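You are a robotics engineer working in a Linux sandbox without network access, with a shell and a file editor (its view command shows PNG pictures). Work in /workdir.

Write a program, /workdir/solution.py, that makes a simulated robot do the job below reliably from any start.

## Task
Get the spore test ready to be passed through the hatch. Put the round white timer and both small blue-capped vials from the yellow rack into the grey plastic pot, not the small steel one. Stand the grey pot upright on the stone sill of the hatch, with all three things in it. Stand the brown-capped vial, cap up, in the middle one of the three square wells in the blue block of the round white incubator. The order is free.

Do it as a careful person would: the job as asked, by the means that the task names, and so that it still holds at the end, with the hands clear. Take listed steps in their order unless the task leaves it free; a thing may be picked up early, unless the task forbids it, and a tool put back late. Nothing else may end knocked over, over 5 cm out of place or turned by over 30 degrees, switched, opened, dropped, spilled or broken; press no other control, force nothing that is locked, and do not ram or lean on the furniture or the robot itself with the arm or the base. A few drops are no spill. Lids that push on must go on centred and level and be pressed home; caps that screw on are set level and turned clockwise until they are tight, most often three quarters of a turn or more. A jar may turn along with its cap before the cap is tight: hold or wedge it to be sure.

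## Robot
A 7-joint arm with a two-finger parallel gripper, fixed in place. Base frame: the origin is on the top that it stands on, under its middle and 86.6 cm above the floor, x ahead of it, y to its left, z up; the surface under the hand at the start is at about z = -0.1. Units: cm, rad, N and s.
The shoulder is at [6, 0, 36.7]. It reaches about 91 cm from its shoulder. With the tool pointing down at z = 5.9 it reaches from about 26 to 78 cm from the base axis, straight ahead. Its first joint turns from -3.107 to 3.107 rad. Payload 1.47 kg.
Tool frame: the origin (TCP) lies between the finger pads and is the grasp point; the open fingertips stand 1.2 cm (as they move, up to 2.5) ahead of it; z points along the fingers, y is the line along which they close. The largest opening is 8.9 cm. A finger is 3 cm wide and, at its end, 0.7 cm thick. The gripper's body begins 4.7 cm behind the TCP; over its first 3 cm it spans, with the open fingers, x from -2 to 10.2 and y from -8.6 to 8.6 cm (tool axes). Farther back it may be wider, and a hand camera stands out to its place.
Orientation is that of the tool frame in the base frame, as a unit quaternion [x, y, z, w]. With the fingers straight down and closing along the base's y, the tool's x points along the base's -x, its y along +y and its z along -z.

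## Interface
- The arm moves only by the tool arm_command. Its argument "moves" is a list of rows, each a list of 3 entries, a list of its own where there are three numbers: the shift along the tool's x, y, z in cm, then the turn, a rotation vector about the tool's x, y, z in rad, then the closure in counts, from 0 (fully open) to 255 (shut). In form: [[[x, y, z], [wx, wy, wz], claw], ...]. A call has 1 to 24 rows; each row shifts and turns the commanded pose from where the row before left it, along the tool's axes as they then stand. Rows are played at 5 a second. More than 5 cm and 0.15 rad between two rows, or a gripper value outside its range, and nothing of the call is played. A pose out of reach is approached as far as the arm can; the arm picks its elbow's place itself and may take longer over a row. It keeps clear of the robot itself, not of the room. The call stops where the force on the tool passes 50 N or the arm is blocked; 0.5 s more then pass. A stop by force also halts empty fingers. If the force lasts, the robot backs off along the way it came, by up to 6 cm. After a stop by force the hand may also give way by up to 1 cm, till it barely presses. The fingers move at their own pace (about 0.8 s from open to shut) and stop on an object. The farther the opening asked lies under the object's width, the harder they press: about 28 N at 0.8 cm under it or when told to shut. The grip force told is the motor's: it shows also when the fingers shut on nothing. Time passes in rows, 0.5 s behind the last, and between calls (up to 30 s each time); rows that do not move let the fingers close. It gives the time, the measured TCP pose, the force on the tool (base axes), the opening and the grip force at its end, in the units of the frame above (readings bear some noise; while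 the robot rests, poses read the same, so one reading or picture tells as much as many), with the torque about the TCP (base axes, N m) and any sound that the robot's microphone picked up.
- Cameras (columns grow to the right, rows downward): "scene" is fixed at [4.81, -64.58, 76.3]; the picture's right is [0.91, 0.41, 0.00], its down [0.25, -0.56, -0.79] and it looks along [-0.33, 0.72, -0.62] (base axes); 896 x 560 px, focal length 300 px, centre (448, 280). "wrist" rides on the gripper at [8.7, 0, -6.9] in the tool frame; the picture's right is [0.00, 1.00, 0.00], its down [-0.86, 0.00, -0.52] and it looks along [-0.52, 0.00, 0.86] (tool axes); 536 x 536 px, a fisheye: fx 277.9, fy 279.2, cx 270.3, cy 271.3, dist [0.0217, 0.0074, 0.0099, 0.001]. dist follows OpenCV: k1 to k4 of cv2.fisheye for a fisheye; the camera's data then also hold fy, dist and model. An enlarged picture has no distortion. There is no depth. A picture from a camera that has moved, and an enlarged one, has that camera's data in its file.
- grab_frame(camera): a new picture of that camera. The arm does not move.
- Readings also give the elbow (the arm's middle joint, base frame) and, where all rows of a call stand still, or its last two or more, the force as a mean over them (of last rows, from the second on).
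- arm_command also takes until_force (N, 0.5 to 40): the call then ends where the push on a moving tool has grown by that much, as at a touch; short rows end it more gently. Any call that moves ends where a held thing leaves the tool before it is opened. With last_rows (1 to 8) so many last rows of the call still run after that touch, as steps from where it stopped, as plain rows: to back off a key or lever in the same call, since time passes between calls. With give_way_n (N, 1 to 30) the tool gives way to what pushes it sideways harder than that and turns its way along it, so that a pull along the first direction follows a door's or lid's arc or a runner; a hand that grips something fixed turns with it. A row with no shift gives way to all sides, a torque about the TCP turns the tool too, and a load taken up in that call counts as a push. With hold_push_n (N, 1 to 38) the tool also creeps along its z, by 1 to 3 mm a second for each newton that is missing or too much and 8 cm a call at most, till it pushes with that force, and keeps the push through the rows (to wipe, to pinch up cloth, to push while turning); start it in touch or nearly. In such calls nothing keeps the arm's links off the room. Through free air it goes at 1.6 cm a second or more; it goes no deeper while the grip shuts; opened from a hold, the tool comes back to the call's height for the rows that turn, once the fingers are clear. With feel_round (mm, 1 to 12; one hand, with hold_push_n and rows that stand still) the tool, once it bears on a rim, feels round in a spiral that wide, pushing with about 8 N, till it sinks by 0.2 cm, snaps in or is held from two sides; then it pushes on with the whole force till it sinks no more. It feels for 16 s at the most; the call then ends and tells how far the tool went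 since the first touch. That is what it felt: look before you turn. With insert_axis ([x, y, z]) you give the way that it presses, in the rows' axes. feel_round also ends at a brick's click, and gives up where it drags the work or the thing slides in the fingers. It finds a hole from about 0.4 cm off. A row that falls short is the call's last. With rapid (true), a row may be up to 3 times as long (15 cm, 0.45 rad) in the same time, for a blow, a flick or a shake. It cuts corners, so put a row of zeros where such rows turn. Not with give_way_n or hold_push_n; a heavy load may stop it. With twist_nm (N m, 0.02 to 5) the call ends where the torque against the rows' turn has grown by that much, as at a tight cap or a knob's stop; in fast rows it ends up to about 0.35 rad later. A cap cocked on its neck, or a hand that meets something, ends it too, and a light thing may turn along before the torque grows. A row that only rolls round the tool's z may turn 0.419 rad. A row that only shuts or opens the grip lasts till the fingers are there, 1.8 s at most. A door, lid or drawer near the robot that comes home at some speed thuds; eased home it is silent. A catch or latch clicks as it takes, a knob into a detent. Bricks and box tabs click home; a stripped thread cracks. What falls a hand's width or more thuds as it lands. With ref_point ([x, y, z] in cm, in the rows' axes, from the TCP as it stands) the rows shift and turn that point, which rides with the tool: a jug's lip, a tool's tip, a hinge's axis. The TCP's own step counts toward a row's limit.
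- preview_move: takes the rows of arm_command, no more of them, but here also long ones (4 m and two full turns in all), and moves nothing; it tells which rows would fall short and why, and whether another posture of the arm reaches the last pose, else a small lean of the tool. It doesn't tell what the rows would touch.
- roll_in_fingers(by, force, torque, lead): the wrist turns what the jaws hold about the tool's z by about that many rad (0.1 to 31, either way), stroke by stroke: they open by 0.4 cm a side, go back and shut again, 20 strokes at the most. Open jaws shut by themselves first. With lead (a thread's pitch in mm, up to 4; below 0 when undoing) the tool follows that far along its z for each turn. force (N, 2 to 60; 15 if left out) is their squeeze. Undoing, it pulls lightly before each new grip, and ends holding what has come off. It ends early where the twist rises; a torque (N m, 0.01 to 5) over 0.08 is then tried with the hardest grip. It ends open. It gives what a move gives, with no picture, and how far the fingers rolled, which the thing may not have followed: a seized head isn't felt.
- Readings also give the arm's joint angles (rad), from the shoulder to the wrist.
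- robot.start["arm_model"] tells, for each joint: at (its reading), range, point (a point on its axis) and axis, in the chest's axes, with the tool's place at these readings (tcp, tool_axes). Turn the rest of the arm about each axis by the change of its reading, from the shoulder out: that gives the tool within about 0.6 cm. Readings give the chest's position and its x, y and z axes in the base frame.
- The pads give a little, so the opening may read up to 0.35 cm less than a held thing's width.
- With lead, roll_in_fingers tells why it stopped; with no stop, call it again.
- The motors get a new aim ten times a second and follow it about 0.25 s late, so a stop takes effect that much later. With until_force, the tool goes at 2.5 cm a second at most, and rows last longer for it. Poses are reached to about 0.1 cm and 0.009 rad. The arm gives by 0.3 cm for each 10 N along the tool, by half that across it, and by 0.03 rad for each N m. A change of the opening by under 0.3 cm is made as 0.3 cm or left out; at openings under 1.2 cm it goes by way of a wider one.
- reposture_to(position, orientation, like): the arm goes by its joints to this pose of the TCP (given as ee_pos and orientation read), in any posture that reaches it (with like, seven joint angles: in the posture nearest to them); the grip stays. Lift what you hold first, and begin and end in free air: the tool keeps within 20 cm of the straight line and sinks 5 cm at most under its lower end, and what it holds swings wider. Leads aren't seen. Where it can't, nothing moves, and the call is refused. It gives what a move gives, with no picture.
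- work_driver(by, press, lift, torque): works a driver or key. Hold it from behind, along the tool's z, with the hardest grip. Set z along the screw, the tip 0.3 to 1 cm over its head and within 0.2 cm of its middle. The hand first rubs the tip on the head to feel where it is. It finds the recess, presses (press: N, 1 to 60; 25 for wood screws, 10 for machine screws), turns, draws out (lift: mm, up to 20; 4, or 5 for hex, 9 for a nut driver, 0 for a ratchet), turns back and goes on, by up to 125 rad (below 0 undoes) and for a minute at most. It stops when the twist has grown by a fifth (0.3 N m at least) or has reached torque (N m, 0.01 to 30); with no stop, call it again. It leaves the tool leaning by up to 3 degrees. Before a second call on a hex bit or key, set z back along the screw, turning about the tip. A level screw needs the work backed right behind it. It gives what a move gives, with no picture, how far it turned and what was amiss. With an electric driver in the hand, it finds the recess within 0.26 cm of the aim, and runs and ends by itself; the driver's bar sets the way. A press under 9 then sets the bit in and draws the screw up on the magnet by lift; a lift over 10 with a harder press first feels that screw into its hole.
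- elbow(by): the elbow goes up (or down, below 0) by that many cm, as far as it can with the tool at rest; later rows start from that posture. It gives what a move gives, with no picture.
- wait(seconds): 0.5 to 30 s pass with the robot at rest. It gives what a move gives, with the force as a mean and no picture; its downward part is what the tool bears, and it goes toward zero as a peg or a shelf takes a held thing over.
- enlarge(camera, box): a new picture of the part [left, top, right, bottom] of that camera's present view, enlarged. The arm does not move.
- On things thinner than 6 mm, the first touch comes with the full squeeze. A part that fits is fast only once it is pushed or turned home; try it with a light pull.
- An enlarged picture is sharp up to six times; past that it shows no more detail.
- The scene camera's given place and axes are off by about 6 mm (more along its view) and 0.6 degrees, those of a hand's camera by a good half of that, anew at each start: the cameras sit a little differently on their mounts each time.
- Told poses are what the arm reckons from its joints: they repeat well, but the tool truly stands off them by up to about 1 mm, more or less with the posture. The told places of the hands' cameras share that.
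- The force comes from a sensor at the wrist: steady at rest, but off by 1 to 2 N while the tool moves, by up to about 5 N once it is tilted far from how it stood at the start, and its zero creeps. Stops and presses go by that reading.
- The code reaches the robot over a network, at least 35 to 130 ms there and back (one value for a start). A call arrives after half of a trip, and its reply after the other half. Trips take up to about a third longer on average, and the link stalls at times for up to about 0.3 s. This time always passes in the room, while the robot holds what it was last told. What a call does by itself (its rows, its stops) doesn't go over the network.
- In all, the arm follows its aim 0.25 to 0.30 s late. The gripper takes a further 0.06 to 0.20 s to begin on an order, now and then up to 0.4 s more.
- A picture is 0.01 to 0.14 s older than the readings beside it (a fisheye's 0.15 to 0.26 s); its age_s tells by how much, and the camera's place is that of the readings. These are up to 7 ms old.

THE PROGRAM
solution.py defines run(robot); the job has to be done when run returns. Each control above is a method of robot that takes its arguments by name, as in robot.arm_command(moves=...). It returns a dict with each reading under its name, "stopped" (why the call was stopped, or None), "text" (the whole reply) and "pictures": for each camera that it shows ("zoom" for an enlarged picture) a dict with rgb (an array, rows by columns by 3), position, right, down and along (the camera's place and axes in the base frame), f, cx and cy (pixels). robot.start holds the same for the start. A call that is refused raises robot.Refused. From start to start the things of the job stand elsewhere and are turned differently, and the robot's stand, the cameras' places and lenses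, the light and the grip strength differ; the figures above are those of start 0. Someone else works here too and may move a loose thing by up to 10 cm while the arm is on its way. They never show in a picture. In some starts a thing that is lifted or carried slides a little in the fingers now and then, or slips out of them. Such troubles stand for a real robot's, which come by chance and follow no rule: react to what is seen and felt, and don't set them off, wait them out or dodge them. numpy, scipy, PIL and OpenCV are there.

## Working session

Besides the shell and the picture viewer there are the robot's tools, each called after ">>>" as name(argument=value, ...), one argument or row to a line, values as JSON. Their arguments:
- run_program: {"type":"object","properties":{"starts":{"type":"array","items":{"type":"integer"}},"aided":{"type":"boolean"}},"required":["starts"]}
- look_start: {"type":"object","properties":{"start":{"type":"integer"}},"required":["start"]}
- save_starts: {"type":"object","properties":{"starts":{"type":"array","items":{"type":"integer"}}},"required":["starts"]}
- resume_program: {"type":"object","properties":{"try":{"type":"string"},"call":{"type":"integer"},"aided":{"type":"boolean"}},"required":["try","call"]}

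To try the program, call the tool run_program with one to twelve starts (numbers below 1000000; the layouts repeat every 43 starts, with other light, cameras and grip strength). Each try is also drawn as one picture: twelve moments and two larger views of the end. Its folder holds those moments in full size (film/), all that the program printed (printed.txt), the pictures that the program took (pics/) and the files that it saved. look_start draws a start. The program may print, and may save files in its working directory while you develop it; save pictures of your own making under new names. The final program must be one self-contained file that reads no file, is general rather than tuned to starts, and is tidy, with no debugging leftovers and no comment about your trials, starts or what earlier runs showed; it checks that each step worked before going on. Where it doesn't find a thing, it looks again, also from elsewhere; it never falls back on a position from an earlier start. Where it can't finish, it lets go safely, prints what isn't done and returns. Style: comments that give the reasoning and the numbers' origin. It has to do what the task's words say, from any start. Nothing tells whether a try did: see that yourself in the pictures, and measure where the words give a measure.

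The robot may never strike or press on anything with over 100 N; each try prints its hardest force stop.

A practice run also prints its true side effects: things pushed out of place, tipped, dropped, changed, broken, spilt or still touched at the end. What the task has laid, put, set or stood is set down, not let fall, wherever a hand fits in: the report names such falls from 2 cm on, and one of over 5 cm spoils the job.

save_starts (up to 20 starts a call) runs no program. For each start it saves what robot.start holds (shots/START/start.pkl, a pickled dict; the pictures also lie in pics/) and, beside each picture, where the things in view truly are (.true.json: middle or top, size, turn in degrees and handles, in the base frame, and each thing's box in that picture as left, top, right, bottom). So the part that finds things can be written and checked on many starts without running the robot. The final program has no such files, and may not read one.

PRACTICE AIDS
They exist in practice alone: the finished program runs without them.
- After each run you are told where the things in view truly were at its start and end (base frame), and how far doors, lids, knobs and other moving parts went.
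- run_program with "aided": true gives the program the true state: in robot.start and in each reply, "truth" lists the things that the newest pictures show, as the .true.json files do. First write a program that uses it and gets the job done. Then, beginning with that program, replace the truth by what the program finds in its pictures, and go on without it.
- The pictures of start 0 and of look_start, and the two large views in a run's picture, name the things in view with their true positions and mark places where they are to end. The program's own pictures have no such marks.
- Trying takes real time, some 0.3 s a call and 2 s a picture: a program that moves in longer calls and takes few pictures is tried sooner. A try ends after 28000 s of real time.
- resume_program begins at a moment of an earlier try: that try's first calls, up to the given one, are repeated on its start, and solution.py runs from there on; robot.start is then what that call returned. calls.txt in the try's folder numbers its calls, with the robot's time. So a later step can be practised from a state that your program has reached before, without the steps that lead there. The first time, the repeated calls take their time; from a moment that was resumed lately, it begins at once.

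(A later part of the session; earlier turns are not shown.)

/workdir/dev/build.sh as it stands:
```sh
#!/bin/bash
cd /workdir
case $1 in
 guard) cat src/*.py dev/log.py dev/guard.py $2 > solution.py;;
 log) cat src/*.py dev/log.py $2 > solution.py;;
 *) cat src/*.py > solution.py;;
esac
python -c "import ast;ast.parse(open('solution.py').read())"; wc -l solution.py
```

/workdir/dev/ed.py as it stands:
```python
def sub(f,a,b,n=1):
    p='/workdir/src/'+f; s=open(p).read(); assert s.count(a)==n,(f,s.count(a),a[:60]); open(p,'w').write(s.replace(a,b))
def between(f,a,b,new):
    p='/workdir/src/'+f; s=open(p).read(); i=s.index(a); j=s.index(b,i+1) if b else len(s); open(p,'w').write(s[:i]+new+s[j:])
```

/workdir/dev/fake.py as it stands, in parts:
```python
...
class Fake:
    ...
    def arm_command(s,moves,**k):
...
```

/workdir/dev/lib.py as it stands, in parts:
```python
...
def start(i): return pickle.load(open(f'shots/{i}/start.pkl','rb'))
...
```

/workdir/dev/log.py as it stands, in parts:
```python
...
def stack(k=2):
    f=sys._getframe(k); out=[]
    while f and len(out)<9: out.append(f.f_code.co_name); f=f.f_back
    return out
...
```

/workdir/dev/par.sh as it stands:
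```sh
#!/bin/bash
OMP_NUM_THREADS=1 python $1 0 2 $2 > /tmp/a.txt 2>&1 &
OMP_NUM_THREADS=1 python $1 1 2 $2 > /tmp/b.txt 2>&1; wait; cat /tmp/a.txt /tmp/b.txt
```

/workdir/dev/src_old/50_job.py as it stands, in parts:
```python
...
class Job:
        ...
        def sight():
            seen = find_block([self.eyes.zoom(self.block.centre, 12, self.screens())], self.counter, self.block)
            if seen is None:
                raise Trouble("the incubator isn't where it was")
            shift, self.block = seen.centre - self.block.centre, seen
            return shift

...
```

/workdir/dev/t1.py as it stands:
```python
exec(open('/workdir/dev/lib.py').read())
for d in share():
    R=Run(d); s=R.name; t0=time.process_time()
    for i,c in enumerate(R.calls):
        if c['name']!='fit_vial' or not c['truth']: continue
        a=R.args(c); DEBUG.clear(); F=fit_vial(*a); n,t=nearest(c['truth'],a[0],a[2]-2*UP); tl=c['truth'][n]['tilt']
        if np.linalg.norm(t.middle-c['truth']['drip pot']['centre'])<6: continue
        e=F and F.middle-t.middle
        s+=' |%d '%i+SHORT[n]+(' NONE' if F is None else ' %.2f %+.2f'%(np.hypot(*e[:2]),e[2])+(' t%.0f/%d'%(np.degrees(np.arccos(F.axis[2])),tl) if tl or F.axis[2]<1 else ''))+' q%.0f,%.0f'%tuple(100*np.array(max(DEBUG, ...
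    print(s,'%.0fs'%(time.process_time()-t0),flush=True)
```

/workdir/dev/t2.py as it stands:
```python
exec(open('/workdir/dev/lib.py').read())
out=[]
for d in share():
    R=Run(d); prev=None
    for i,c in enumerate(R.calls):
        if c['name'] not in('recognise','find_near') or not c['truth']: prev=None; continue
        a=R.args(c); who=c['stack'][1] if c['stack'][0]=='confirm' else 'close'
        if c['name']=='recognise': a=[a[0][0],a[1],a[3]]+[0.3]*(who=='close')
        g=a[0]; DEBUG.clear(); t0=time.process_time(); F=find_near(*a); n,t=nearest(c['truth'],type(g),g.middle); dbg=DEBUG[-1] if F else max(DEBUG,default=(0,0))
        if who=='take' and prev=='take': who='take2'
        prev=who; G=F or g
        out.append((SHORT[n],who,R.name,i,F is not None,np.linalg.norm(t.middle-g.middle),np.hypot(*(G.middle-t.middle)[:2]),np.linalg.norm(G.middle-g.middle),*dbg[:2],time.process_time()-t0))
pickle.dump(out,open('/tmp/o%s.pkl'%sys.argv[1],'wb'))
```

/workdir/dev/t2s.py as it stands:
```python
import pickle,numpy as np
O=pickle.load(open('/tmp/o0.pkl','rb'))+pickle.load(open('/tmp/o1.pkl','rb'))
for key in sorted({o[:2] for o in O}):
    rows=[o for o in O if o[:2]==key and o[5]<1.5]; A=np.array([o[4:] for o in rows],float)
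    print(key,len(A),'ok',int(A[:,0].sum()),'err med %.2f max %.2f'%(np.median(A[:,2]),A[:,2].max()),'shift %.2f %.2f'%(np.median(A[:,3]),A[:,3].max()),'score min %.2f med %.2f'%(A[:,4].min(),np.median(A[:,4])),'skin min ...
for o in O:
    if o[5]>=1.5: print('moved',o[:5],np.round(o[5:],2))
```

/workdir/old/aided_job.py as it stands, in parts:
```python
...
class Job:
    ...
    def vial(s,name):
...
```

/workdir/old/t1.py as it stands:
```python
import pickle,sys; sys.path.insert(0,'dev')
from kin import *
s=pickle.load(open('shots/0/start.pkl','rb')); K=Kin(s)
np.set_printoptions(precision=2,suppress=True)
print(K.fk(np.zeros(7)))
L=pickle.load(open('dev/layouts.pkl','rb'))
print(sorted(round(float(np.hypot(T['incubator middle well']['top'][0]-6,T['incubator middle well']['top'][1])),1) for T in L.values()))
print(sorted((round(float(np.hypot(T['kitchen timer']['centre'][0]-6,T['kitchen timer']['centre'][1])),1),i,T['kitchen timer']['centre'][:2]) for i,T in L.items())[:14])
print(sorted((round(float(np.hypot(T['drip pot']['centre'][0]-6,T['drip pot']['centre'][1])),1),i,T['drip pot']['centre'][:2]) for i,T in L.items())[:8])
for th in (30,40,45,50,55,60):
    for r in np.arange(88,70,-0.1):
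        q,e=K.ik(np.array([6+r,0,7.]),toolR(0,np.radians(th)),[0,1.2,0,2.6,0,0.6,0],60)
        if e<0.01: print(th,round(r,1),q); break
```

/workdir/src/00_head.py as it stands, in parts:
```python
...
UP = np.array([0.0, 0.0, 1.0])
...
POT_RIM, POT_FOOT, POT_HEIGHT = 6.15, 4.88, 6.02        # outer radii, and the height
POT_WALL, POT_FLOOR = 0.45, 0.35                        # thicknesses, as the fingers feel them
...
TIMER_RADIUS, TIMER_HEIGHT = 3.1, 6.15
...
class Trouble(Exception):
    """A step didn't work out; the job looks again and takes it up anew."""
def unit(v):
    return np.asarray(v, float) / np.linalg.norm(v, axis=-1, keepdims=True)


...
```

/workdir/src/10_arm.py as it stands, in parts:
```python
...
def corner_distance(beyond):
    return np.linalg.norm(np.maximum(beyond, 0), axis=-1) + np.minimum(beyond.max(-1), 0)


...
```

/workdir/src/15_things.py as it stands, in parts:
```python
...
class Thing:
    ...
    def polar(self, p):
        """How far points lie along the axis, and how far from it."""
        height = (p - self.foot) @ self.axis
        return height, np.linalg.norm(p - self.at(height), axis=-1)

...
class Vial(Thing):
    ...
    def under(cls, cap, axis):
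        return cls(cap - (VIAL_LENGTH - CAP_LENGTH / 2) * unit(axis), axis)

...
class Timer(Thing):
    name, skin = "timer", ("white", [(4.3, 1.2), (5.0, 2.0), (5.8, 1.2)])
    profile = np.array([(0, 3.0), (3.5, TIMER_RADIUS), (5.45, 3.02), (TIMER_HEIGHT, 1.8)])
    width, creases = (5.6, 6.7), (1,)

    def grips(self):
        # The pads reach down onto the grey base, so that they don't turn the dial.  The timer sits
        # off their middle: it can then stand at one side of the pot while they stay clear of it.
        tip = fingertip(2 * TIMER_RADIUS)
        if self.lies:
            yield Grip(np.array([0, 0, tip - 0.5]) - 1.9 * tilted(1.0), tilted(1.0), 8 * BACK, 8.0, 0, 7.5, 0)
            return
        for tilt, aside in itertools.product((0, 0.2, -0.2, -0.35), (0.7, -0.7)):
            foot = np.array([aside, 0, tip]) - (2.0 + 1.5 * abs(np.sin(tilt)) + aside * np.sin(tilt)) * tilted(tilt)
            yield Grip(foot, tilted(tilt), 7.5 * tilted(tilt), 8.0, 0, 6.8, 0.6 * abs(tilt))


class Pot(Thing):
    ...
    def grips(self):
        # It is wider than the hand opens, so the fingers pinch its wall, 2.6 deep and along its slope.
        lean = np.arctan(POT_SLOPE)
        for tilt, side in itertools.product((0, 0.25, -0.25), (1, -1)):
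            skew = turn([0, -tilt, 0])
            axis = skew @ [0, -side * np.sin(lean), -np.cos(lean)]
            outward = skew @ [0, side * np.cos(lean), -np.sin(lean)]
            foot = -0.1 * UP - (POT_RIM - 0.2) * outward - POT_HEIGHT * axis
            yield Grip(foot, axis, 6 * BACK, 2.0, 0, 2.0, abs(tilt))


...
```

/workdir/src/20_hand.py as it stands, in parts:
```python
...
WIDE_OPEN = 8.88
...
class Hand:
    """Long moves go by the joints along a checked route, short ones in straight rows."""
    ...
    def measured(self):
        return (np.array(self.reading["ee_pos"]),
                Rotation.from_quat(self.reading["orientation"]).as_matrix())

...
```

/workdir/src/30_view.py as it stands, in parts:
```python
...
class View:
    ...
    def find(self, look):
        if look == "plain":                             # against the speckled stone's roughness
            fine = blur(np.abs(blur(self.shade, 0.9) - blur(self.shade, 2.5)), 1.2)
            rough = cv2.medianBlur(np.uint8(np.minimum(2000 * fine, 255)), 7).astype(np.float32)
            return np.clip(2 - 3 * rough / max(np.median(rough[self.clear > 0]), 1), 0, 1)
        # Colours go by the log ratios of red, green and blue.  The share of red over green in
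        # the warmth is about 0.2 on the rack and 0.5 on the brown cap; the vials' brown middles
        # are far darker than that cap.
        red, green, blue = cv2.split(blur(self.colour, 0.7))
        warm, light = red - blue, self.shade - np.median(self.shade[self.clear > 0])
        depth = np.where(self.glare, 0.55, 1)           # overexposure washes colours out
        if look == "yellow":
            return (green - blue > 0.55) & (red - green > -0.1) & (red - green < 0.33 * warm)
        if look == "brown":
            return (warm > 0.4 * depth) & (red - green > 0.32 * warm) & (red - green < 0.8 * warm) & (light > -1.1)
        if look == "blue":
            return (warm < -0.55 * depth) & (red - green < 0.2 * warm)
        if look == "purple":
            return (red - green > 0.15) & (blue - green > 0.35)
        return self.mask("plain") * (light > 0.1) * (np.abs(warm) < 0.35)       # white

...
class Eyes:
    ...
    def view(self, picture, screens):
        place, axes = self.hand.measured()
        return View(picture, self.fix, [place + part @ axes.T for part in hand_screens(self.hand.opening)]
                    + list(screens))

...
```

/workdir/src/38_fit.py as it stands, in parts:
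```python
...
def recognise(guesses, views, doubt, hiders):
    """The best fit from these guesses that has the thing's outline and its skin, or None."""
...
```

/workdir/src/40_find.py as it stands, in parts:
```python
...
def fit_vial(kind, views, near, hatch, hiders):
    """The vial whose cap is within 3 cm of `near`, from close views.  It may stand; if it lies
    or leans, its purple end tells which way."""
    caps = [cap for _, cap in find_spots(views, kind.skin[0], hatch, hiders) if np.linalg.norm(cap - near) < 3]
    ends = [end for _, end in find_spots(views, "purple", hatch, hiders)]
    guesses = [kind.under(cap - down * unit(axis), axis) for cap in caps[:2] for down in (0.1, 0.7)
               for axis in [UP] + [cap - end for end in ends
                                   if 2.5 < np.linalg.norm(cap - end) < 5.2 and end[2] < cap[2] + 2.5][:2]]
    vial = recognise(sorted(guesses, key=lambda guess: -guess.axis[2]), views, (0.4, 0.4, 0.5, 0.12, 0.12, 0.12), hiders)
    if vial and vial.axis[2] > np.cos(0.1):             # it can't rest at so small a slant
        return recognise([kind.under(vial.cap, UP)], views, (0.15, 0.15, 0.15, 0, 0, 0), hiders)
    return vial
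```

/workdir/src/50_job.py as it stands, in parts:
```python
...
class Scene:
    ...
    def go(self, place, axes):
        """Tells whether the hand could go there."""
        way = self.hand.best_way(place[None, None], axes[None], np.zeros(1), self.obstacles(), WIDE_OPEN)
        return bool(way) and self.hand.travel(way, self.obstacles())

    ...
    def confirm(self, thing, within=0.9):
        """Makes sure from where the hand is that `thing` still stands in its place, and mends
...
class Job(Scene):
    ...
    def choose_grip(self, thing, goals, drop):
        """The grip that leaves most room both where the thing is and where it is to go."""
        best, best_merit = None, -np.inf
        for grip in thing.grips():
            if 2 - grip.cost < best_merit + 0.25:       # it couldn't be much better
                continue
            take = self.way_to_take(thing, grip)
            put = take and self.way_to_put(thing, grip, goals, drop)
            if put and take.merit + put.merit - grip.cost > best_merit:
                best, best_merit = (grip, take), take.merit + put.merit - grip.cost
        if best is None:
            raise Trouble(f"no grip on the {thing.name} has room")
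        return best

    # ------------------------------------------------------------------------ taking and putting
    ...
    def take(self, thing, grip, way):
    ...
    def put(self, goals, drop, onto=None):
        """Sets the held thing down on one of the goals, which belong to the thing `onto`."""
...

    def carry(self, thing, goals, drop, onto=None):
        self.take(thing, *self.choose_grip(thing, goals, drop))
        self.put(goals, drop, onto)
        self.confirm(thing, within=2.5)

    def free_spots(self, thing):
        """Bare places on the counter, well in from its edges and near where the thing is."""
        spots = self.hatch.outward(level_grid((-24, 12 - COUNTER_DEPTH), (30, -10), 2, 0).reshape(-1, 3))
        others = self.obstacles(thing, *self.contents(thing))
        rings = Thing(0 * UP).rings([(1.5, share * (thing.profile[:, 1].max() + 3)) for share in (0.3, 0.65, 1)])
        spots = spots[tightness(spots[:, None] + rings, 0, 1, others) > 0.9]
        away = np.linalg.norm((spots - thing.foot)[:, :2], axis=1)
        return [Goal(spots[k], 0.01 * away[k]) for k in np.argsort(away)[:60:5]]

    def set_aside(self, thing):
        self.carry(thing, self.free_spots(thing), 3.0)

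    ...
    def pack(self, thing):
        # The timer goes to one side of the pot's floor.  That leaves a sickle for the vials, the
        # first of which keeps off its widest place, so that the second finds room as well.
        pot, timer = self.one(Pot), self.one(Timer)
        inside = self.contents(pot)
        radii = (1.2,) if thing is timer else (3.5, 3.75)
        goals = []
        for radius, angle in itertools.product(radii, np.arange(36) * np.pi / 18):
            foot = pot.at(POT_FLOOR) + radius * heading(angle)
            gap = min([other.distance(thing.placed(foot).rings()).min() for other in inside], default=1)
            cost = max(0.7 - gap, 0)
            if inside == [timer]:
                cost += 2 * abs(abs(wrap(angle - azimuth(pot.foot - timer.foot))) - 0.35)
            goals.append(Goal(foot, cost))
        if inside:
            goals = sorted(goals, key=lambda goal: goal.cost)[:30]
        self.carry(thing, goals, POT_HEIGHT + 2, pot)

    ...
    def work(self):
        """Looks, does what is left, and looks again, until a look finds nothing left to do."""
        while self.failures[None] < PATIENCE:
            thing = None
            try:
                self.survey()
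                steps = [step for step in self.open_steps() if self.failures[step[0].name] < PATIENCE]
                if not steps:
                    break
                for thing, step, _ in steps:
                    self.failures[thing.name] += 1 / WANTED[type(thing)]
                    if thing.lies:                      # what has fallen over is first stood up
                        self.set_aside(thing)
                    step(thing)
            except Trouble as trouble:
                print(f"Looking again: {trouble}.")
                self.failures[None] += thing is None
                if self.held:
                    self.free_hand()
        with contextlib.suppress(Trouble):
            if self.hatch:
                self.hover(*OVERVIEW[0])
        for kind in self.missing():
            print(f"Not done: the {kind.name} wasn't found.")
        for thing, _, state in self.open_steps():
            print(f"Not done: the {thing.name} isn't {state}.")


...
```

View /workdir/dev/m1.png

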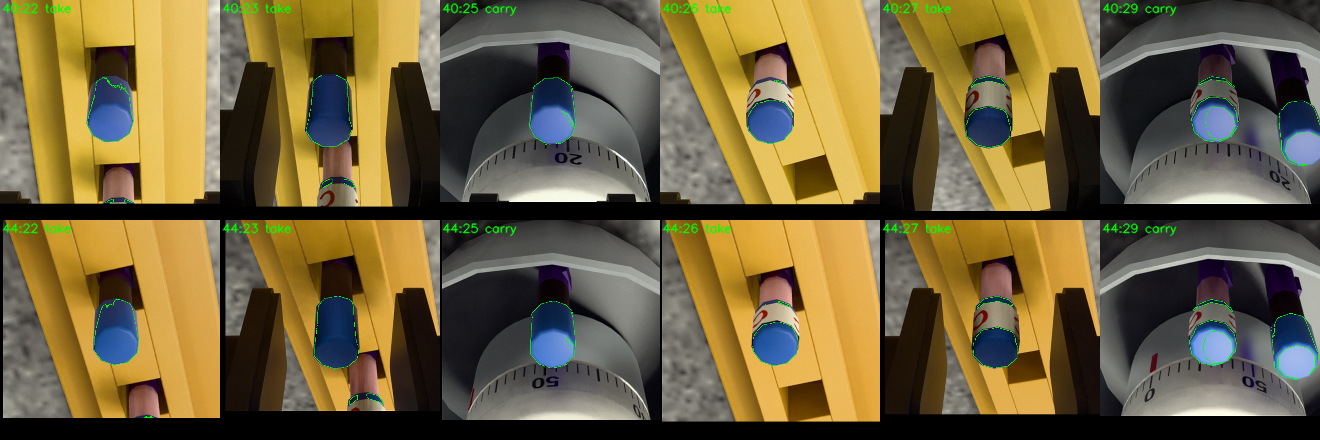

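```bash
cd /workdir && cat dev/t4.py && dev/par.sh dev/t4.py > /tmp/t4_before.txt; python - <<'E'
exec(open('/workdir/dev/ed.py').read())
sub('30_view.py','''        if look == "blue":
            return (warm < -0.55 * depth) & (red - green < 0.2 * warm)
''','''        if look == "blue":                              # a blue cap's top also pales with the lamp's sheen
            return (warm < np.interp(self.rgb[..., 2], (170, 220), (-0.55, -0.28))) & (red - green < 0.2 * warm)
''')
sub('30_view.py','''        depth = np.where(self.glare, 0.55, 1)           # overexposure washes colours out
''','')
sub('30_view.py','''        if look == "brown":
            return (warm > 0.4 * depth) & (red - green > 0.32 * warm) & (red - green < 0.8 * warm) & (light > -1.1)
''','''        if look == "brown":                             # overexposure washes it out
            return ((warm > np.where(self.glare, 0.22, 0.4)) & (light > -1.1)
                    & (red - green > 0.32 * warm) & (red - green < 0.8 * warm))
''')
E
dev/par.sh dev/t4.py > /tmp/t4_after.txt; diff /tmp/t4_before.txt /tmp/t4_after.txt | cut -c1-250 | head -60; dev/par.sh dev/t2.py; python dev/t2s.py
```

```text
exec(open('/workdir/dev/lib.py').read())
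for d in share():
    R=Run(d); s=R.name
    for i,c in enumerate(R.calls):
        if c['name']!='find_spots' or not c['truth']: continue
        a=R.args(c); kind=BlueVial if a[1]=='blue' else BrownVial; s+=' |%d%s'%(i,a[1][:2])
        for v,p in find_spots(*a)[:5]:
            n,t=nearest(c['truth'],kind,p-2*UP); inpot=np.hypot(*(p-c['truth']['drip pot']['centre'])[:2])<6
            s+=' %.1f'%v+('p' if inpot else '' if np.linalg.norm(p-t.cap)<1.3 else 'x' if v<1.5 else 'X(%.0f,%.0f,%.0f)'%tuple((p-t.cap)@R.hatch.axes))
    print(s,flush=True)
2c2
< 015_24 |9br 3.9 1.6X(-1,1,6) 0.7x 0.6x |11bl 5.9 5.0 2.3X(28,10,-4) 0.6x 0.5x |28br 5.0 0.7x 0.6x 0.6x 0.5x |30bl 5.6 5.0 3.2 2.2X(28,10,-4) 0.7x |55br 5.0 0.6x 0.4x |57bl 6.0p 2.3X(53,-16,1) 0.8x 0.5p 0.4x |71br 5.0 |73bl 6.0p 1.7X(54,-37,-12) 1.4
---
> 015_24 |9br 3.9 1.6X(-1,1,6) 0.7x 0.6x |11bl 5.9 5.0 2.3X(28,10,-4) 0.7x 0.5x |28br 5.0 0.7x 0.6x 0.6x 0.5x |30bl 5.6 5.0 3.2 2.2X(28,10,-4) 0.7x |55br 5.0 0.6x 0.4x |57bl 6.0p 2.3X(53,-16,1) 0.8x 0.5p 0.4x |71br 5.0 |73bl 6.0p 1.7X(54,-37,-12) 1.4
8c8
< 016_37 |9br 3.9 1.2x 1.2x 0.5x |11bl 4.7 4.6 0.3x |41br 5.0 |43bl 3.8p 1.2p 0.3p
---
> 016_37 |9br 3.9 1.2x 1.2x 0.5x |11bl 5.0 4.7 0.3x |41br 5.0 |43bl 4.4p 1.2p 0.3p
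13c13
< 016_49 |9br 5.8 0.9x 0.8x 0.7x 0.5x |11bl 6.0 5.7 0.7x 0.4x 0.3x |41br 5.0 1.0x 0.4x |43bl 4.5p 1.0p 0.3x
---
> 016_49 |9br 5.8 0.9x 0.8x 0.7x 0.5x |11bl 6.0 5.9 0.7x 0.4x 0.3x |41br 5.0 1.0x 0.4x |43bl 4.5p 1.0p 0.3x
17c17
< 015_31 |9br 5.0 1.0x |11bl 5.0 3.9 |41br 5.0 |43bl 1.0p 0.6p
---
> 015_31 |9br 5.0 1.0x |11bl 5.0 4.6 0.4x |41br 5.0 |43bl 1.0p 0.6p 0.3x
19c19
< 015_35 |9br 5.0 1.9X(18,-22,2) |11bl 6.0 4.7 |41br 5.0 1.6X(-18,-37,-2) |43bl 3.4p 2.0p
---
> 015_35 |9br 5.0 1.9X(18,-22,2) |11bl 6.0 4.7 |41br 5.0 1.6X(-18,-37,-2) |43bl 3.5p 2.0p
24c24
< 016_46 |9br 7.0 1.1x 0.7x 0.6x 0.4x |11bl 6.0 6.0 1.9X(-47,3,-4) 1.0x 1.0x |41br 5.0 0.6x |43bl 4.6p 1.6p 0.9p 0.8x 0.8p
---
> 016_46 |9br 7.0 1.1x 0.7x 0.6x 0.4x |11bl 6.0 6.0 1.9X(-47,3,-4) 1.1x 1.0x |41br 5.0 0.6x |43bl 4.9p 1.6p 0.9p 0.8x 0.8p
26c26
< 016_50 |9br 4.0 1.5X(4,0,-2) 0.7x 0.6x 0.5x |11bl 6.0 5.8 0.2x |41br 5.0 0.6x |43bl 2.0p 0.8x
---
> 016_50 |9br 4.0 1.5X(4,0,-2) 0.7x 0.6x 0.5x |11bl 6.0 6.0 0.2x |41br 5.0 0.6x |43bl 2.0p 0.8x
('blk', 'close') 63 ok 63 err med 0.09 max 0.19 shift 0.13 0.33 score min 0.55 med 0.67 skin min 0.90 med 1.00 t0.8 worst ('016_40', 35)
('blk', 'put') 26 ok 26 err med 0.09 max 0.17 shift 0.09 0.20 score min 0.67 med 0.72 skin min 1.00 med 1.00 t0.3 worst ('016_46', 16)
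('blu', 'carry') 26 ok 26 err med 0.12 max 0.25 shift 0.15 0.26 score min 0.54 med 0.59 skin min 1.00 med 1.00 t0.4 worst ('015_5', 25)
('blu', 'take') 26 ok 26 err med 0.08 max 0.22 shift 0.09 0.20 score min 0.56 med 0.68 skin min 1.00 med 1.00 t0.4 worst ('015_31', 22)
('blu', 'take2') 24 ok 24 err med 0.10 max 0.24 shift 0.10 0.20 score min 0.57 med 0.68 skin min 1.00 med 1.00 t0.4 worst ('015_36', 28)
('brn', 'carry') 26 ok 26 err med 0.07 max 0.24 shift 0.13 0.19 score min 0.68 med 0.77 skin min 1.00 med 1.00 t0.3 worst ('016_37', 17)
('brn', 'take') 26 ok 26 err med 0.06 max 0.19 shift 0.12 0.25 score min 0.61 med 0.73 skin min 1.00 med 1.00 t0.3 worst ('016_49', 14)
('brn', 'take2') 24 ok 24 err med 0.07 max 0.19 shift 0.07 0.20 score min 0.54 med 0.68 skin min 0.50 med 0.75 t0.3 worst ('016_49', 15)
('ctl', 'carry') 26 ok 26 err med 0.09 max 0.22 shift 0.13 0.29 score min 0.42 med 0.56 skin min 0.62 med 1.00 t0.4 worst ('015_28', 25)
('ctl', 'take') 26 ok 26 err med 0.10 max 0.22 shift 0.18 0.31 score min 0.53 med 0.59 skin min 1.00 med 1.00 t0.4 worst ('014_20', 19)
('ctl', 'take2') 24 ok 24 err med 0.13 max 0.23 shift 0.14 0.31 score min 0.45 med 0.52 skin min 0.88 med 1.00 t0.4 worst ('016_40', 27)
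('pot', 'carry') 27 ok 27 err med 0.08 max 0.50 shift 0.45 1.06 score min 0.52 med 0.61 skin min 0.00 med 0.00 t0.2 worst ('015_31', 32)
('pot', 'close') 63 ok 63 err med 0.07 max 0.17 shift 0.29 0.65 score min 0.47 med 0.60 skin min 0.00 med 0.00 t0.2 worst ('015_31', 7)
('pot', 'put') 78 ok 78 err med 0.10 max 0.57 shift 0.21 0.50 score min 0.58 med 0.66 skin min 0.00 med 0.00 t0.1 worst ('015_5', 28)
('pot', 'take') 28 ok 28 err med 0.10 max 0.57 shift 0.14 0.57 score min 0.49 med 0.58 skin min 0.00 med 0.00 t0.2 worst ('015_5', 30)
('pot', 'take2') 25 ok 25 err med 0.10 max 0.43 shift 0.14 0.26 score min 0.47 med 0.58 skin min 0.00 med 0.00 t0.2 worst ('016_48', 31)
('tim', 'carry') 26 ok 26 err med 0.07 max 0.23 shift 0.36 0.49 score min 0.63 med 0.68 skin min 0.80 med 0.95 t0.2 worst ('016_38', 21)
('tim', 'take') 31 ok 31 err med 0.07 max 0.18 shift 0.10 0.31 score min 0.58 med 0.63 skin min 0.86 med 1.00 t0.2 worst ('015_29', 19)
('tim', 'take2') 26 ok 26 err med 0.09 max 0.19 shift 0.10 0.28 score min 0.47 med 0.55 skin min 0.00 med 0.27 t0.2 worst ('016_50', 19)
moved ('tim', 'take2', '015_34', 19, False) [6.71 6.71 0.   0.2  0.   0.19]
moved ('tim', 'take2', '016_47', 19, False) [7.59 7.59 0.   0.36 0.   0.19]
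moved ('tim', 'take2', '015_25', 19, False) [8.09 8.09 0.   0.37 0.02 0.19]
```

```bash
cd /workdir && dev/par.sh dev/t1.py > /tmp/t1_before.txt; python - <<'E'
exec(open('/workdir/dev/ed.py').read())
sub('40_find.py','''    if vial and vial.axis[2] > np.cos(0.1):             # it can't rest at so small a slant
        return recognise([kind.under(vial.cap, UP)], views, (0.15, 0.15, 0.15, 0, 0, 0), hiders)
    return vial
''','''    if vial is None:
        return None
    # The fit may have latched on to one view alone, so it is tried again along each line of sight.
    upright = vial.axis[2] > np.cos(0.1)                # it can't rest at so small a slant
    caps = [vial.cap] + [vial.cap + off * unit(vial.cap - view.place) for view in views for off in (-0.5, 0.5)]
    return recognise([kind.under(cap, UP if upright else vial.axis) for cap in caps], views,
                     [0.15] * 3 + [0 if upright else 0.03] * 3, hiders)
''')
E
dev/par.sh dev/t1.py > /tmp/t1_after.txt; paste -d'\n' /tmp/t1_before.txt /tmp/t1_after.txt | cut -c1-170 | head -60
```

```text
014_20 |9 brn 0.09 +0.03 q52,100 |11 ctl 0.05 -0.05 q62,100 |12 blu 0.01 -0.08 q67,100 |35 brn 0.07 -0.19 q69,100 |47 brn 0.06 -0.20 q65,100 3s
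014_20 |9 brn 0.09 +0.03 q52,100 |11 ctl 0.05 -0.05 q62,100 |12 blu 0.01 -0.08 q67,100 |35 brn 0.07 -0.19 q69,100 |47 brn 0.06 -0.20 q65,100 5s
015_24 |10 brn 0.08 -0.12 q53,100 |12 ctl 0.13 -0.08 q65,100 |13 blu 0.10 -0.02 q70,100 |29 brn 0.05 -0.16 q69,100 |31 ctl 0.13 -0.06 q64,100 |32 blu 0.10 -0.06 q61,100 |
015_24 |10 brn 0.08 -0.12 q53,100 |12 ctl 0.13 -0.08 q65,100 |13 blu 0.10 -0.02 q70,100 |29 brn 0.05 -0.16 q69,100 |31 ctl 0.13 -0.06 q64,100 |32 blu 0.10 -0.06 q61,100 |
015_27 |10 brn 0.05 -0.00 q55,100 |12 ctl 0.06 -0.02 q61,100 |13 blu 0.09 -0.05 q69,100 |42 brn 0.04 -0.09 q67,100 3s
015_27 |10 brn 0.05 -0.00 q55,100 |12 ctl 0.06 -0.02 q61,100 |13 blu 0.09 -0.05 q69,100 |42 brn 0.04 -0.09 q67,100 5s
015_29 |10 brn 0.08 +0.10 q46,100 |12 blu NONE q0,0 |13 blu 0.04 +0.03 q63,100 |14 ctl 0.13 +0.12 q52,100 |43 brn 0.01 +0.06 q57,100 2s
015_29 |10 brn 0.08 +0.10 q49,75 |12 blu NONE q0,0 |13 blu 0.04 +0.03 q63,100 |14 ctl 0.13 +0.12 q52,100 |43 brn 0.01 +0.06 q57,100 4s
015_32 |10 brn 0.04 +0.04 q41,100 |12 blu 0.10 -0.04 q69,100 |13 ctl 0.08 +0.11 q45,100 |42 brn 0.05 -0.09 q55,87 2s
015_32 |10 brn 0.04 +0.04 q43,69 |12 blu 0.10 -0.04 q69,100 |13 ctl 0.08 +0.11 q47,75 |42 brn 0.05 -0.09 q55,87 3s
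015_34 |10 brn 0.13 -0.07 q52,100 |12 ctl 0.07 -0.06 q51,100 |13 blu 0.05 -0.07 q60,100 |29 brn 0.14 -0.06 q68,100 |31 ctl 0.06 -0.05 q55,100 |32 blu 0.05 -0.04 q56,100 |
015_34 |10 brn 0.13 -0.07 q52,100 |12 ctl 0.07 -0.06 q51,100 |13 blu 0.05 -0.07 q60,100 |29 brn 0.14 -0.06 q68,100 |31 ctl 0.06 -0.05 q55,100 |32 blu 0.05 -0.04 q56,100 |
015_36 |10 brn 0.07 -0.07 q50,100 |12 ctl 0.02 -0.07 q63,100 |13 ctl NONE q0,0 |14 blu 0.02 -0.09 q57,100 |43 brn 0.02 -0.17 q70,100 3s
015_36 |10 brn 0.07 -0.07 q50,100 |12 ctl 0.02 -0.07 q63,100 |13 ctl NONE q0,0 |14 blu 0.02 -0.09 q57,100 |43 brn 0.02 -0.17 q70,100 4s
016_37 |10 brn 0.09 -0.15 q49,100 |12 blu 0.15 -0.26 q52,100 |13 ctl 0.08 -0.24 q47,100 |42 brn 0.41 -0.21 q68,100 2s
016_37 |10 brn 0.09 -0.15 q49,100 |12 blu 0.15 -0.26 q52,100 |13 ctl 0.08 -0.24 q47,100 |42 brn 0.41 -0.21 q68,100 4s
016_39 |10 brn 0.04 +0.09 q43,100 |12 ctl 0.05 +0.04 q65,100 |13 blu 0.06 -0.06 q65,100 |29 brn 0.05 -0.15 q67,100 |31 blu 0.05 -0.04 q72,100 |32 ctl 0.06 -0.03 q64,100 |
016_39 |10 brn 0.04 +0.09 q46,75 |12 ctl 0.05 +0.04 q65,100 |13 blu 0.06 -0.06 q65,100 |29 brn 0.05 -0.15 q67,100 |31 blu 0.05 -0.04 q72,100 |32 ctl 0.06 -0.03 q64,100 |5
016_41 |10 brn 0.04 +0.06 q53,100 |12 blu 0.09 -0.05 q65,100 |13 ctl 0.11 -0.01 q66,100 |42 brn 0.09 -0.14 q65,100 2s
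016_41 |10 brn 0.04 +0.06 q53,100 |12 blu 0.09 -0.05 q65,100 |13 ctl 0.11 -0.01 q66,100 |42 brn 0.09 -0.14 q65,100 3s
016_45 |10 brn 0.05 +0.07 q47,100 |12 blu 0.04 +0.01 q60,100 |13 ctl 0.03 -0.01 q62,100 |42 brn 0.13 -0.14 q69,100 2s
016_45 |10 brn 0.05 +0.07 q52,56 |12 blu 0.04 +0.01 q60,100 |13 ctl 0.03 -0.01 q62,100 |42 brn 0.13 -0.14 q69,100 4s
016_47 |10 brn 0.06 -0.09 q51,85 |12 blu 0.08 -0.16 q67,100 |13 ctl 0.11 -0.14 q59,100 |29 brn 0.04 -0.31 q64,100 |31 ctl 0.10 -0.18 q63,100 |32 blu 0.10 -0.16 q71,100 |5
016_47 |10 brn 0.06 -0.09 q51,85 |12 blu 0.08 -0.16 q67,100 |13 ctl 0.11 -0.14 q59,100 |29 brn 0.04 -0.31 q64,100 |31 ctl 0.10 -0.18 q63,100 |32 blu 0.10 -0.16 q71,100 |5
016_49 |10 brn 0.00 -0.06 q51,100 |12 blu 0.10 -0.13 q66,100 |13 ctl 0.09 -0.05 q63,100 |42 brn 0.07 -0.16 q71,100 2s
016_49 |10 brn 0.00 -0.06 q51,100 |12 blu 0.10 -0.13 q66,100 |13 ctl 0.09 -0.05 q63,100 |42 brn 0.07 -0.16 q71,100 4s
014_23 |9 brn 0.04 +0.07 q52,56 |11 ctl 0.00 -0.06 q62,100 |12 blu 0.04 -0.06 q73,100 |35 brn 0.13 -0.11 q67,100 3s
014_23 |9 brn 0.04 +0.07 q52,56 |11 ctl 0.00 -0.06 q62,100 |12 blu 0.04 -0.06 q73,100 |35 brn 0.13 -0.11 q67,100 4s
015_25 |10 brn 0.10 -0.01 q61,100 |12 blu 0.14 -0.01 q67,100 |13 ctl 0.14 -0.00 q63,100 |29 brn 0.18 +0.02 q68,100 |31 ctl 0.13 +0.01 q63,100 |32 blu 0.12 -0.05 q68,100 |
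015_25 |10 brn 0.10 -0.01 q61,100 |12 blu 0.14 -0.01 q67,100 |13 ctl 0.14 -0.00 q63,100 |29 brn 0.18 +0.02 q68,100 |31 ctl 0.13 +0.01 q63,100 |32 blu 0.12 -0.05 q68,100 |
015_28 |10 brn 0.09 +0.06 q51,100 |12 ctl 0.09 -0.04 q61,100 |13 blu 0.10 -0.02 q67,100 |42 brn 0.09 +0.13 q54,100 2s
015_28 |10 brn 0.09 +0.06 q51,100 |12 ctl 0.09 -0.04 q61,100 |13 blu 0.10 -0.02 q67,100 |42 brn 0.09 +0.13 q54,100 4s
015_31 |10 brn 0.04 +0.07 q52,56 |12 blu 0.10 -0.01 q64,100 |13 ctl 0.09 +0.17 q46,100 |42 brn 0.03 -0.03 q70,100 3s
015_31 |10 brn 0.04 +0.07 q52,56 |12 blu 0.10 -0.01 q64,100 |13 ctl 0.09 +0.17 q46,100 |42 brn 0.03 -0.03 q70,100 4s
015_33 |10 brn 0.06 +0.02 q51,100 |12 blu 0.10 -0.07 q54,100 |13 ctl 0.15 -0.05 q58,100 |42 brn 0.12 -0.05 q67,100 3s
015_33 |10 brn 0.06 +0.02 q51,100 |12 blu 0.10 -0.07 q54,100 |13 ctl 0.15 -0.05 q58,100 |42 brn 0.12 -0.05 q67,100 4s
015_35 |10 brn 0.08 -0.04 q55,100 |12 ctl 0.07 -0.03 q63,100 |13 blu 0.11 -0.04 q57,100 |42 brn 0.07 -0.05 q70,100 2s
015_35 |10 brn 0.08 -0.04 q55,100 |12 ctl 0.07 -0.03 q63,100 |13 blu 0.11 -0.04 q57,100 |42 brn 0.07 -0.05 q70,100 4s
015_5 |10 brn 0.06 -0.03 q52,100 |12 blu 0.07 -0.07 q60,100 |13 ctl 0.06 -0.02 q53,100 |42 brn 0.05 -0.07 q66,100 3s
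015_5 |10 brn 0.06 -0.03 q52,100 |12 blu 0.07 -0.07 q60,100 |13 ctl 0.06 -0.02 q53,100 |42 brn 0.05 -0.07 q66,100 4s
016_38 |10 brn 0.12 -0.03 q45,96 |12 blu 0.12 -0.05 q50,100 |13 ctl 0.14 -0.02 q49,62 |42 brn 0.16 -0.12 q62,100 2s
016_38 |10 brn 0.12 -0.03 q50,57 |12 blu 0.12 -0.05 q51,88 |13 ctl 0.14 -0.02 q52,69 |42 brn 0.16 -0.12 q62,100 4s
016_40 |10 brn 0.08 +0.10 q55,79 |12 blu 0.07 +0.05 q68,100 |13 ctl 0.07 +0.07 q61,100 |39 brn 0.16 -0.06 q64,100 |53 brn 0.15 -0.05 q65,100 3s
016_40 |10 brn 0.08 +0.10 q55,79 |12 blu 0.07 +0.05 q68,100 |13 ctl 0.07 +0.07 q61,100 |39 brn 0.16 -0.06 q64,100 |53 brn 0.15 -0.05 q65,100 4s
016_44 |10 brn 0.16 +0.07 q55,100 |12 blu 0.15 -0.04 q64,100 |13 ctl 0.12 +0.06 q60,100 |39 brn 0.17 -0.05 q66,100 |53 brn 0.18 -0.03 q67,100 3s
016_44 |10 brn 0.16 +0.07 q55,100 |12 blu 0.15 -0.04 q64,100 |13 ctl 0.12 +0.06 q60,100 |39 brn 0.17 -0.05 q66,100 |53 brn 0.18 -0.03 q67,100 4s
016_46 |10 brn 0.03 -0.09 q58,100 |12 ctl 0.02 -0.09 q62,100 |13 blu 0.00 -0.07 q69,100 |42 brn 0.03 -0.09 q73,100 2s
016_46 |10 brn 0.03 -0.09 q58,100 |12 ctl 0.02 -0.09 q62,100 |13 blu 0.00 -0.07 q69,100 |42 brn 0.03 -0.09 q73,100 3s
016_48 |10 brn 0.02 -0.04 q62,100 |12 blu 0.03 -0.10 q66,100 |13 ctl 0.03 -0.02 q62,100 |42 brn 0.03 -0.11 q73,100 2s
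016_48 |10 brn 0.02 -0.04 q62,100 |12 blu 0.03 -0.10 q66,100 |13 ctl 0.03 -0.02 q62,100 |42 brn 0.03 -0.11 q73,100 4s
016_50 |10 brn 0.18 +0.43 q51,57 |12 blu 0.08 +0.04 q56,100 |13 ctl 0.13 +0.03 q57,100 |42 brn 0.07 -0.09 q57,100 2s
016_50 |10 brn 0.16 +0.08 q51,57 |12 blu 0.08 +0.04 q56,100 |13 ctl 0.13 +0.03 q57,100 |42 brn 0.07 -0.09 q57,100 4s
```

```bash
cd /workdir && grep -H "Looking again\|left the tool" runs/*/printed.txt | sed 's/printed.txt//; s/runs\///' | cut -c1-170
```

```text
009_start0/:   [arm_command] t=85.9 stopped in row 7: the held thing left the tool; the commanded pose is now the measured one [-0.7, 0.0, -0.2] []
009_start0/:TROUBLE stopped in row 7: the held thing left the tool; the commanded pose is now the measured one
010_start0/:   [arm_command] t=79.6 stopped in row 7: the held thing left the tool; the commanded pose is now the measured one [-0.4, -0.2, 0.2] []
010_start0/:TROUBLE kitchen timer stopped in row 7: the held thing left the tool; the commanded pose is now the measured one
012_start4/:   [arm_command] call 51 t=72.5 stopped in row 20: the held thing left the tool; the commanded pose is now the measured one [-0.1, 0.3, -0.3] []
012_start4/:Looking again: the brown-capped vial slipped out of the fingers.
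012_start5/:   [reposture_to] call 123 t=172.9 the held thing left the tool; the commanded pose is now the measured one [-0.5, 0.7, -0.8] []
012_start5/:Looking again: a move was cut short (the held thing left the tool; the commanded pose is now the measured one).
012_start5/:Looking again: the fingers met something beside the blue-capped vial.
012_start5/:Looking again: the fingers met something beside the blue-capped vial.
012_start5/:Looking again: the fingers met something beside the blue-capped vial.
012_start9/:   [arm_command] call 68 t=94.7 stopped in row 6: the held thing left the tool; the commanded pose is now the measured one [-0.2, -0.5, -0.1] []
012_start9/:Looking again: lifting the timer failed (stopped in row 6: the held thing left the tool; the commanded pose is now the measured one).
012_start9/:   [arm_command] call 160 t=221.1 stopped in row 4: the held thing left the tool; the commanded pose is now the measured one [0.0, -0.3, -0.4] []
012_start9/:Looking again: lifting the blue-capped vial failed (stopped in row 4: the held thing left the tool; the commanded pose is now the measured one).
013_start12/:   [arm_command] call 46 t=63.3 stopped in row 4: the held thing left the tool; the commanded pose is now the measured one [0.0, 0.1, 0.0] []
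013_start12/:Looking again: lifting the brown-capped vial failed (stopped in row 4: the held thing left the tool; the commanded pose is now the measured one).
013_start12/:Looking again: the fingers missed the timer.
013_start12/:   [arm_command] call 157 t=223.3 stopped in row 7: the held thing left the tool; the commanded pose is now the measured one [-0.1, -0.1, 0.1] []
013_start12/:Looking again: lifting the timer failed (stopped in row 7: the held thing left the tool; the commanded pose is now the measured one).
013_start15/:Looking again: the fingers missed the timer.
013_start16/:   [arm_command] call 69 t=97.7 stopped in row 6: the held thing left the tool; the commanded pose is now the measured one [-0.2, 0.4, -0.4] []
013_start16/:Looking again: lifting the timer failed (stopped in row 6: the held thing left the tool; the commanded pose is now the measured one).
013_start16/:   [reposture_to] call 165 t=229.2 the held thing left the tool; the commanded pose is now the measured one [-0.2, -0.1, -0.6] []
013_start16/:Looking again: a move was cut short (the held thing left the tool; the commanded pose is now the measured one).
013_start42/:Looking again: the fingers met something beside the timer.
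014_start20/:Looking again: no grip on the blue-capped vial has room.
015_start24/:   [arm_command] call 85 t=134.7 stopped in row 6: the held thing left the tool; th [-0.3, 0.3, 0.1] []
015_start24/:Looking again: lifting the timer failed (stopped in row 6: the held thing left the tool; the commanded pose is now the measured one).
015_start24/:   [arm_command] call 218 t=336.8 stopped in row 5: the held thing left the tool; th [-0.5, 0.2, -0.5] []
015_start24/:Looking again: lifting the grey pot failed (stopped in row 5: the held thing left the tool; the commanded pose is now the measured one).
015_start25/:Looking again: the timer isn't where it was.
015_start25/:Looking again: no grip on the timer has room.
015_start25/:Looking again: no grip on the timer has room.
015_start34/:Looking again: the timer isn't where it was.
016_start39/:   [reposture_to] call 86 t=138.1 the held thing left the tool; the commanded pose i [0.4, 0.6, 0.2] []
016_start39/:Looking again: a move didn't get there (the held thing left the tool; the commanded pose is now the measured one).
016_start40/:Looking again: the blue-capped vial isn't where it was.
016_start44/:Looking again: the blue-capped vial isn't where it was.
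016_start47/:Looking again: the timer isn't where it was.
```

```bash
cd /workdir && python - <<'E'
exec(open('/workdir/dev/ed.py').read())
sub('15_things.py','''    width, creases = (5.6, 6.7), (1,)

    def grips(self):
''','''    width, creases = (5.6, 6.7), (1,)

    def distance(self, p):
        """From a plain cylinder round it: the fingers don't count on room at its rounded top."""
        height, out = self.polar(p)
        return corner_distance(np.stack([out - TIMER_RADIUS, np.maximum(-height, height - TIMER_HEIGHT)], -1))

    def grips(self):
''')
sub('15_things.py','''        for tilt, aside in itertools.product((0, 0.2, -0.2, -0.35), (0.7, -0.7)):
''','''        for tilt, aside in [*itertools.product((0, 0.2, -0.2, -0.35), (0.7, -0.7)), (-0.7, 0.7), (0.7, -0.7)]:
''')
sub('15_things.py','(POT_RIM - 0.2) * outward','(POT_RIM - POT_WALL) * outward')
sub('50_job.py','(3.5, 3.75)','(3.2, 3.45, 3.7)')
sub('50_job.py','''        if best is None:
            raise Trouble(f"no grip on the {thing.name} has room")
        return best
''','''        return best
''')
sub('50_job.py','''"""The grip that leaves most room both where the thing is and where it is to go."""''','''"""The grip that leaves most room both where the thing is and where it is to go, and the
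        way to it; None if there is none."""''')
between('50_job.py','    def carry(self','    def free_spots','''    def move(self, thing, goals, drop, onto=None):
        """Tells whether any grip had room at both ends."""
        choice = self.choose_grip(thing, goals, drop)
        if choice:
            self.take(thing, *choice)
            self.put(goals, drop, onto)
            self.confirm(thing, within=2.5)
        return bool(choice)

    def carry(self, thing, goals, drop, onto=None):
        """What has fallen over, or stands too awkwardly for one grip, is first stood on a bare place."""
        if thing.lies or not self.move(thing, goals, drop, onto):
            if not (self.move(thing, self.free_spots(thing), 3.0) and self.move(thing, goals, drop, onto)):
                raise Trouble(f"no grip on the {thing.name} has room")

''')
sub('50_job.py','''                    if thing.lies:                      # what has fallen over is first stood up
                        self.set_aside(thing)
''','')
E
cat > dev/inject.py <<'E'

# ---- fault injection (development only): the hand lets go of what it holds at chosen moments
def install():
    swing0,slide0,init0=Hand.swing,Hand.slide,Job.__init__
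    F={}; RNG=[None]
    def init(s,robot):
        init0(s,robot); rng=RNG[0]=np.random.default_rng(int(abs(sum(robot.start['ee_pos']))*1000)+SALT)
        for k,phases in FAULTS.items(): F[k]=str(rng.choice(phases))
        print('faults',F)
    def drop(h,name):
        claw=h.claw; o=h.opening; print('INJECT',name,F.pop(name),'at',h.measured()[0],'call',JOB[0].robot.n)
        z=[[0,0,0],[0,0,0]]; c=int(np.clip((WIDE_OPEN-o-1.6)/WIDE_OPEN,0,1)*255)
        h.reading=h.robot.arm_command(moves=[z+[c],z+[c],z+[c],z+[claw]]); h.place,h.axes=h.measured()
    def swing(h,q,pose=None,splits=3):
        J=JOB[0]
        if J.held and F.get(J.held.name)=='transit' and (pose is not None or RNG[0].random()<0.5):
            swing0(h,h.posture+RNG[0].uniform(0.1,0.95)*(q-h.posture)) if F.update({J.held.name:'transit!'}) is None else 0
            drop(h,J.held.name); raise Trouble('injected')
        return swing0(h,q,pose,splits)
    def slide(h,place,axes=None,speed=8.0,**k):
        J=JOB[0]; who=stack()[0]; ph=J.held and F.get(J.held.name)
        if np.linalg.norm(place-h.place)>3 and (ph,who) in (('lift','take'),('down','put')):
            slide0(h,h.place+RNG[0].uniform(*((0.4,1) if ph=='lift' else (0,0.5)))*(place-h.place),None,speed); drop(h,J.held.name); return 'injected'
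        return slide0(h,place,axes,speed,**k)
    Hand.swing,Hand.slide,Job.__init__=swing,slide,init
install()
E
cat > /tmp/f.py <<'E'
SALT=0; FAULTS={'brown-capped vial':['transit','lift','down'],'blue-capped vial':['transit','transit','lift']}
E
dev/build.sh log "/tmp/f.py dev/inject.py"
```

```text
1629 solution.py
```

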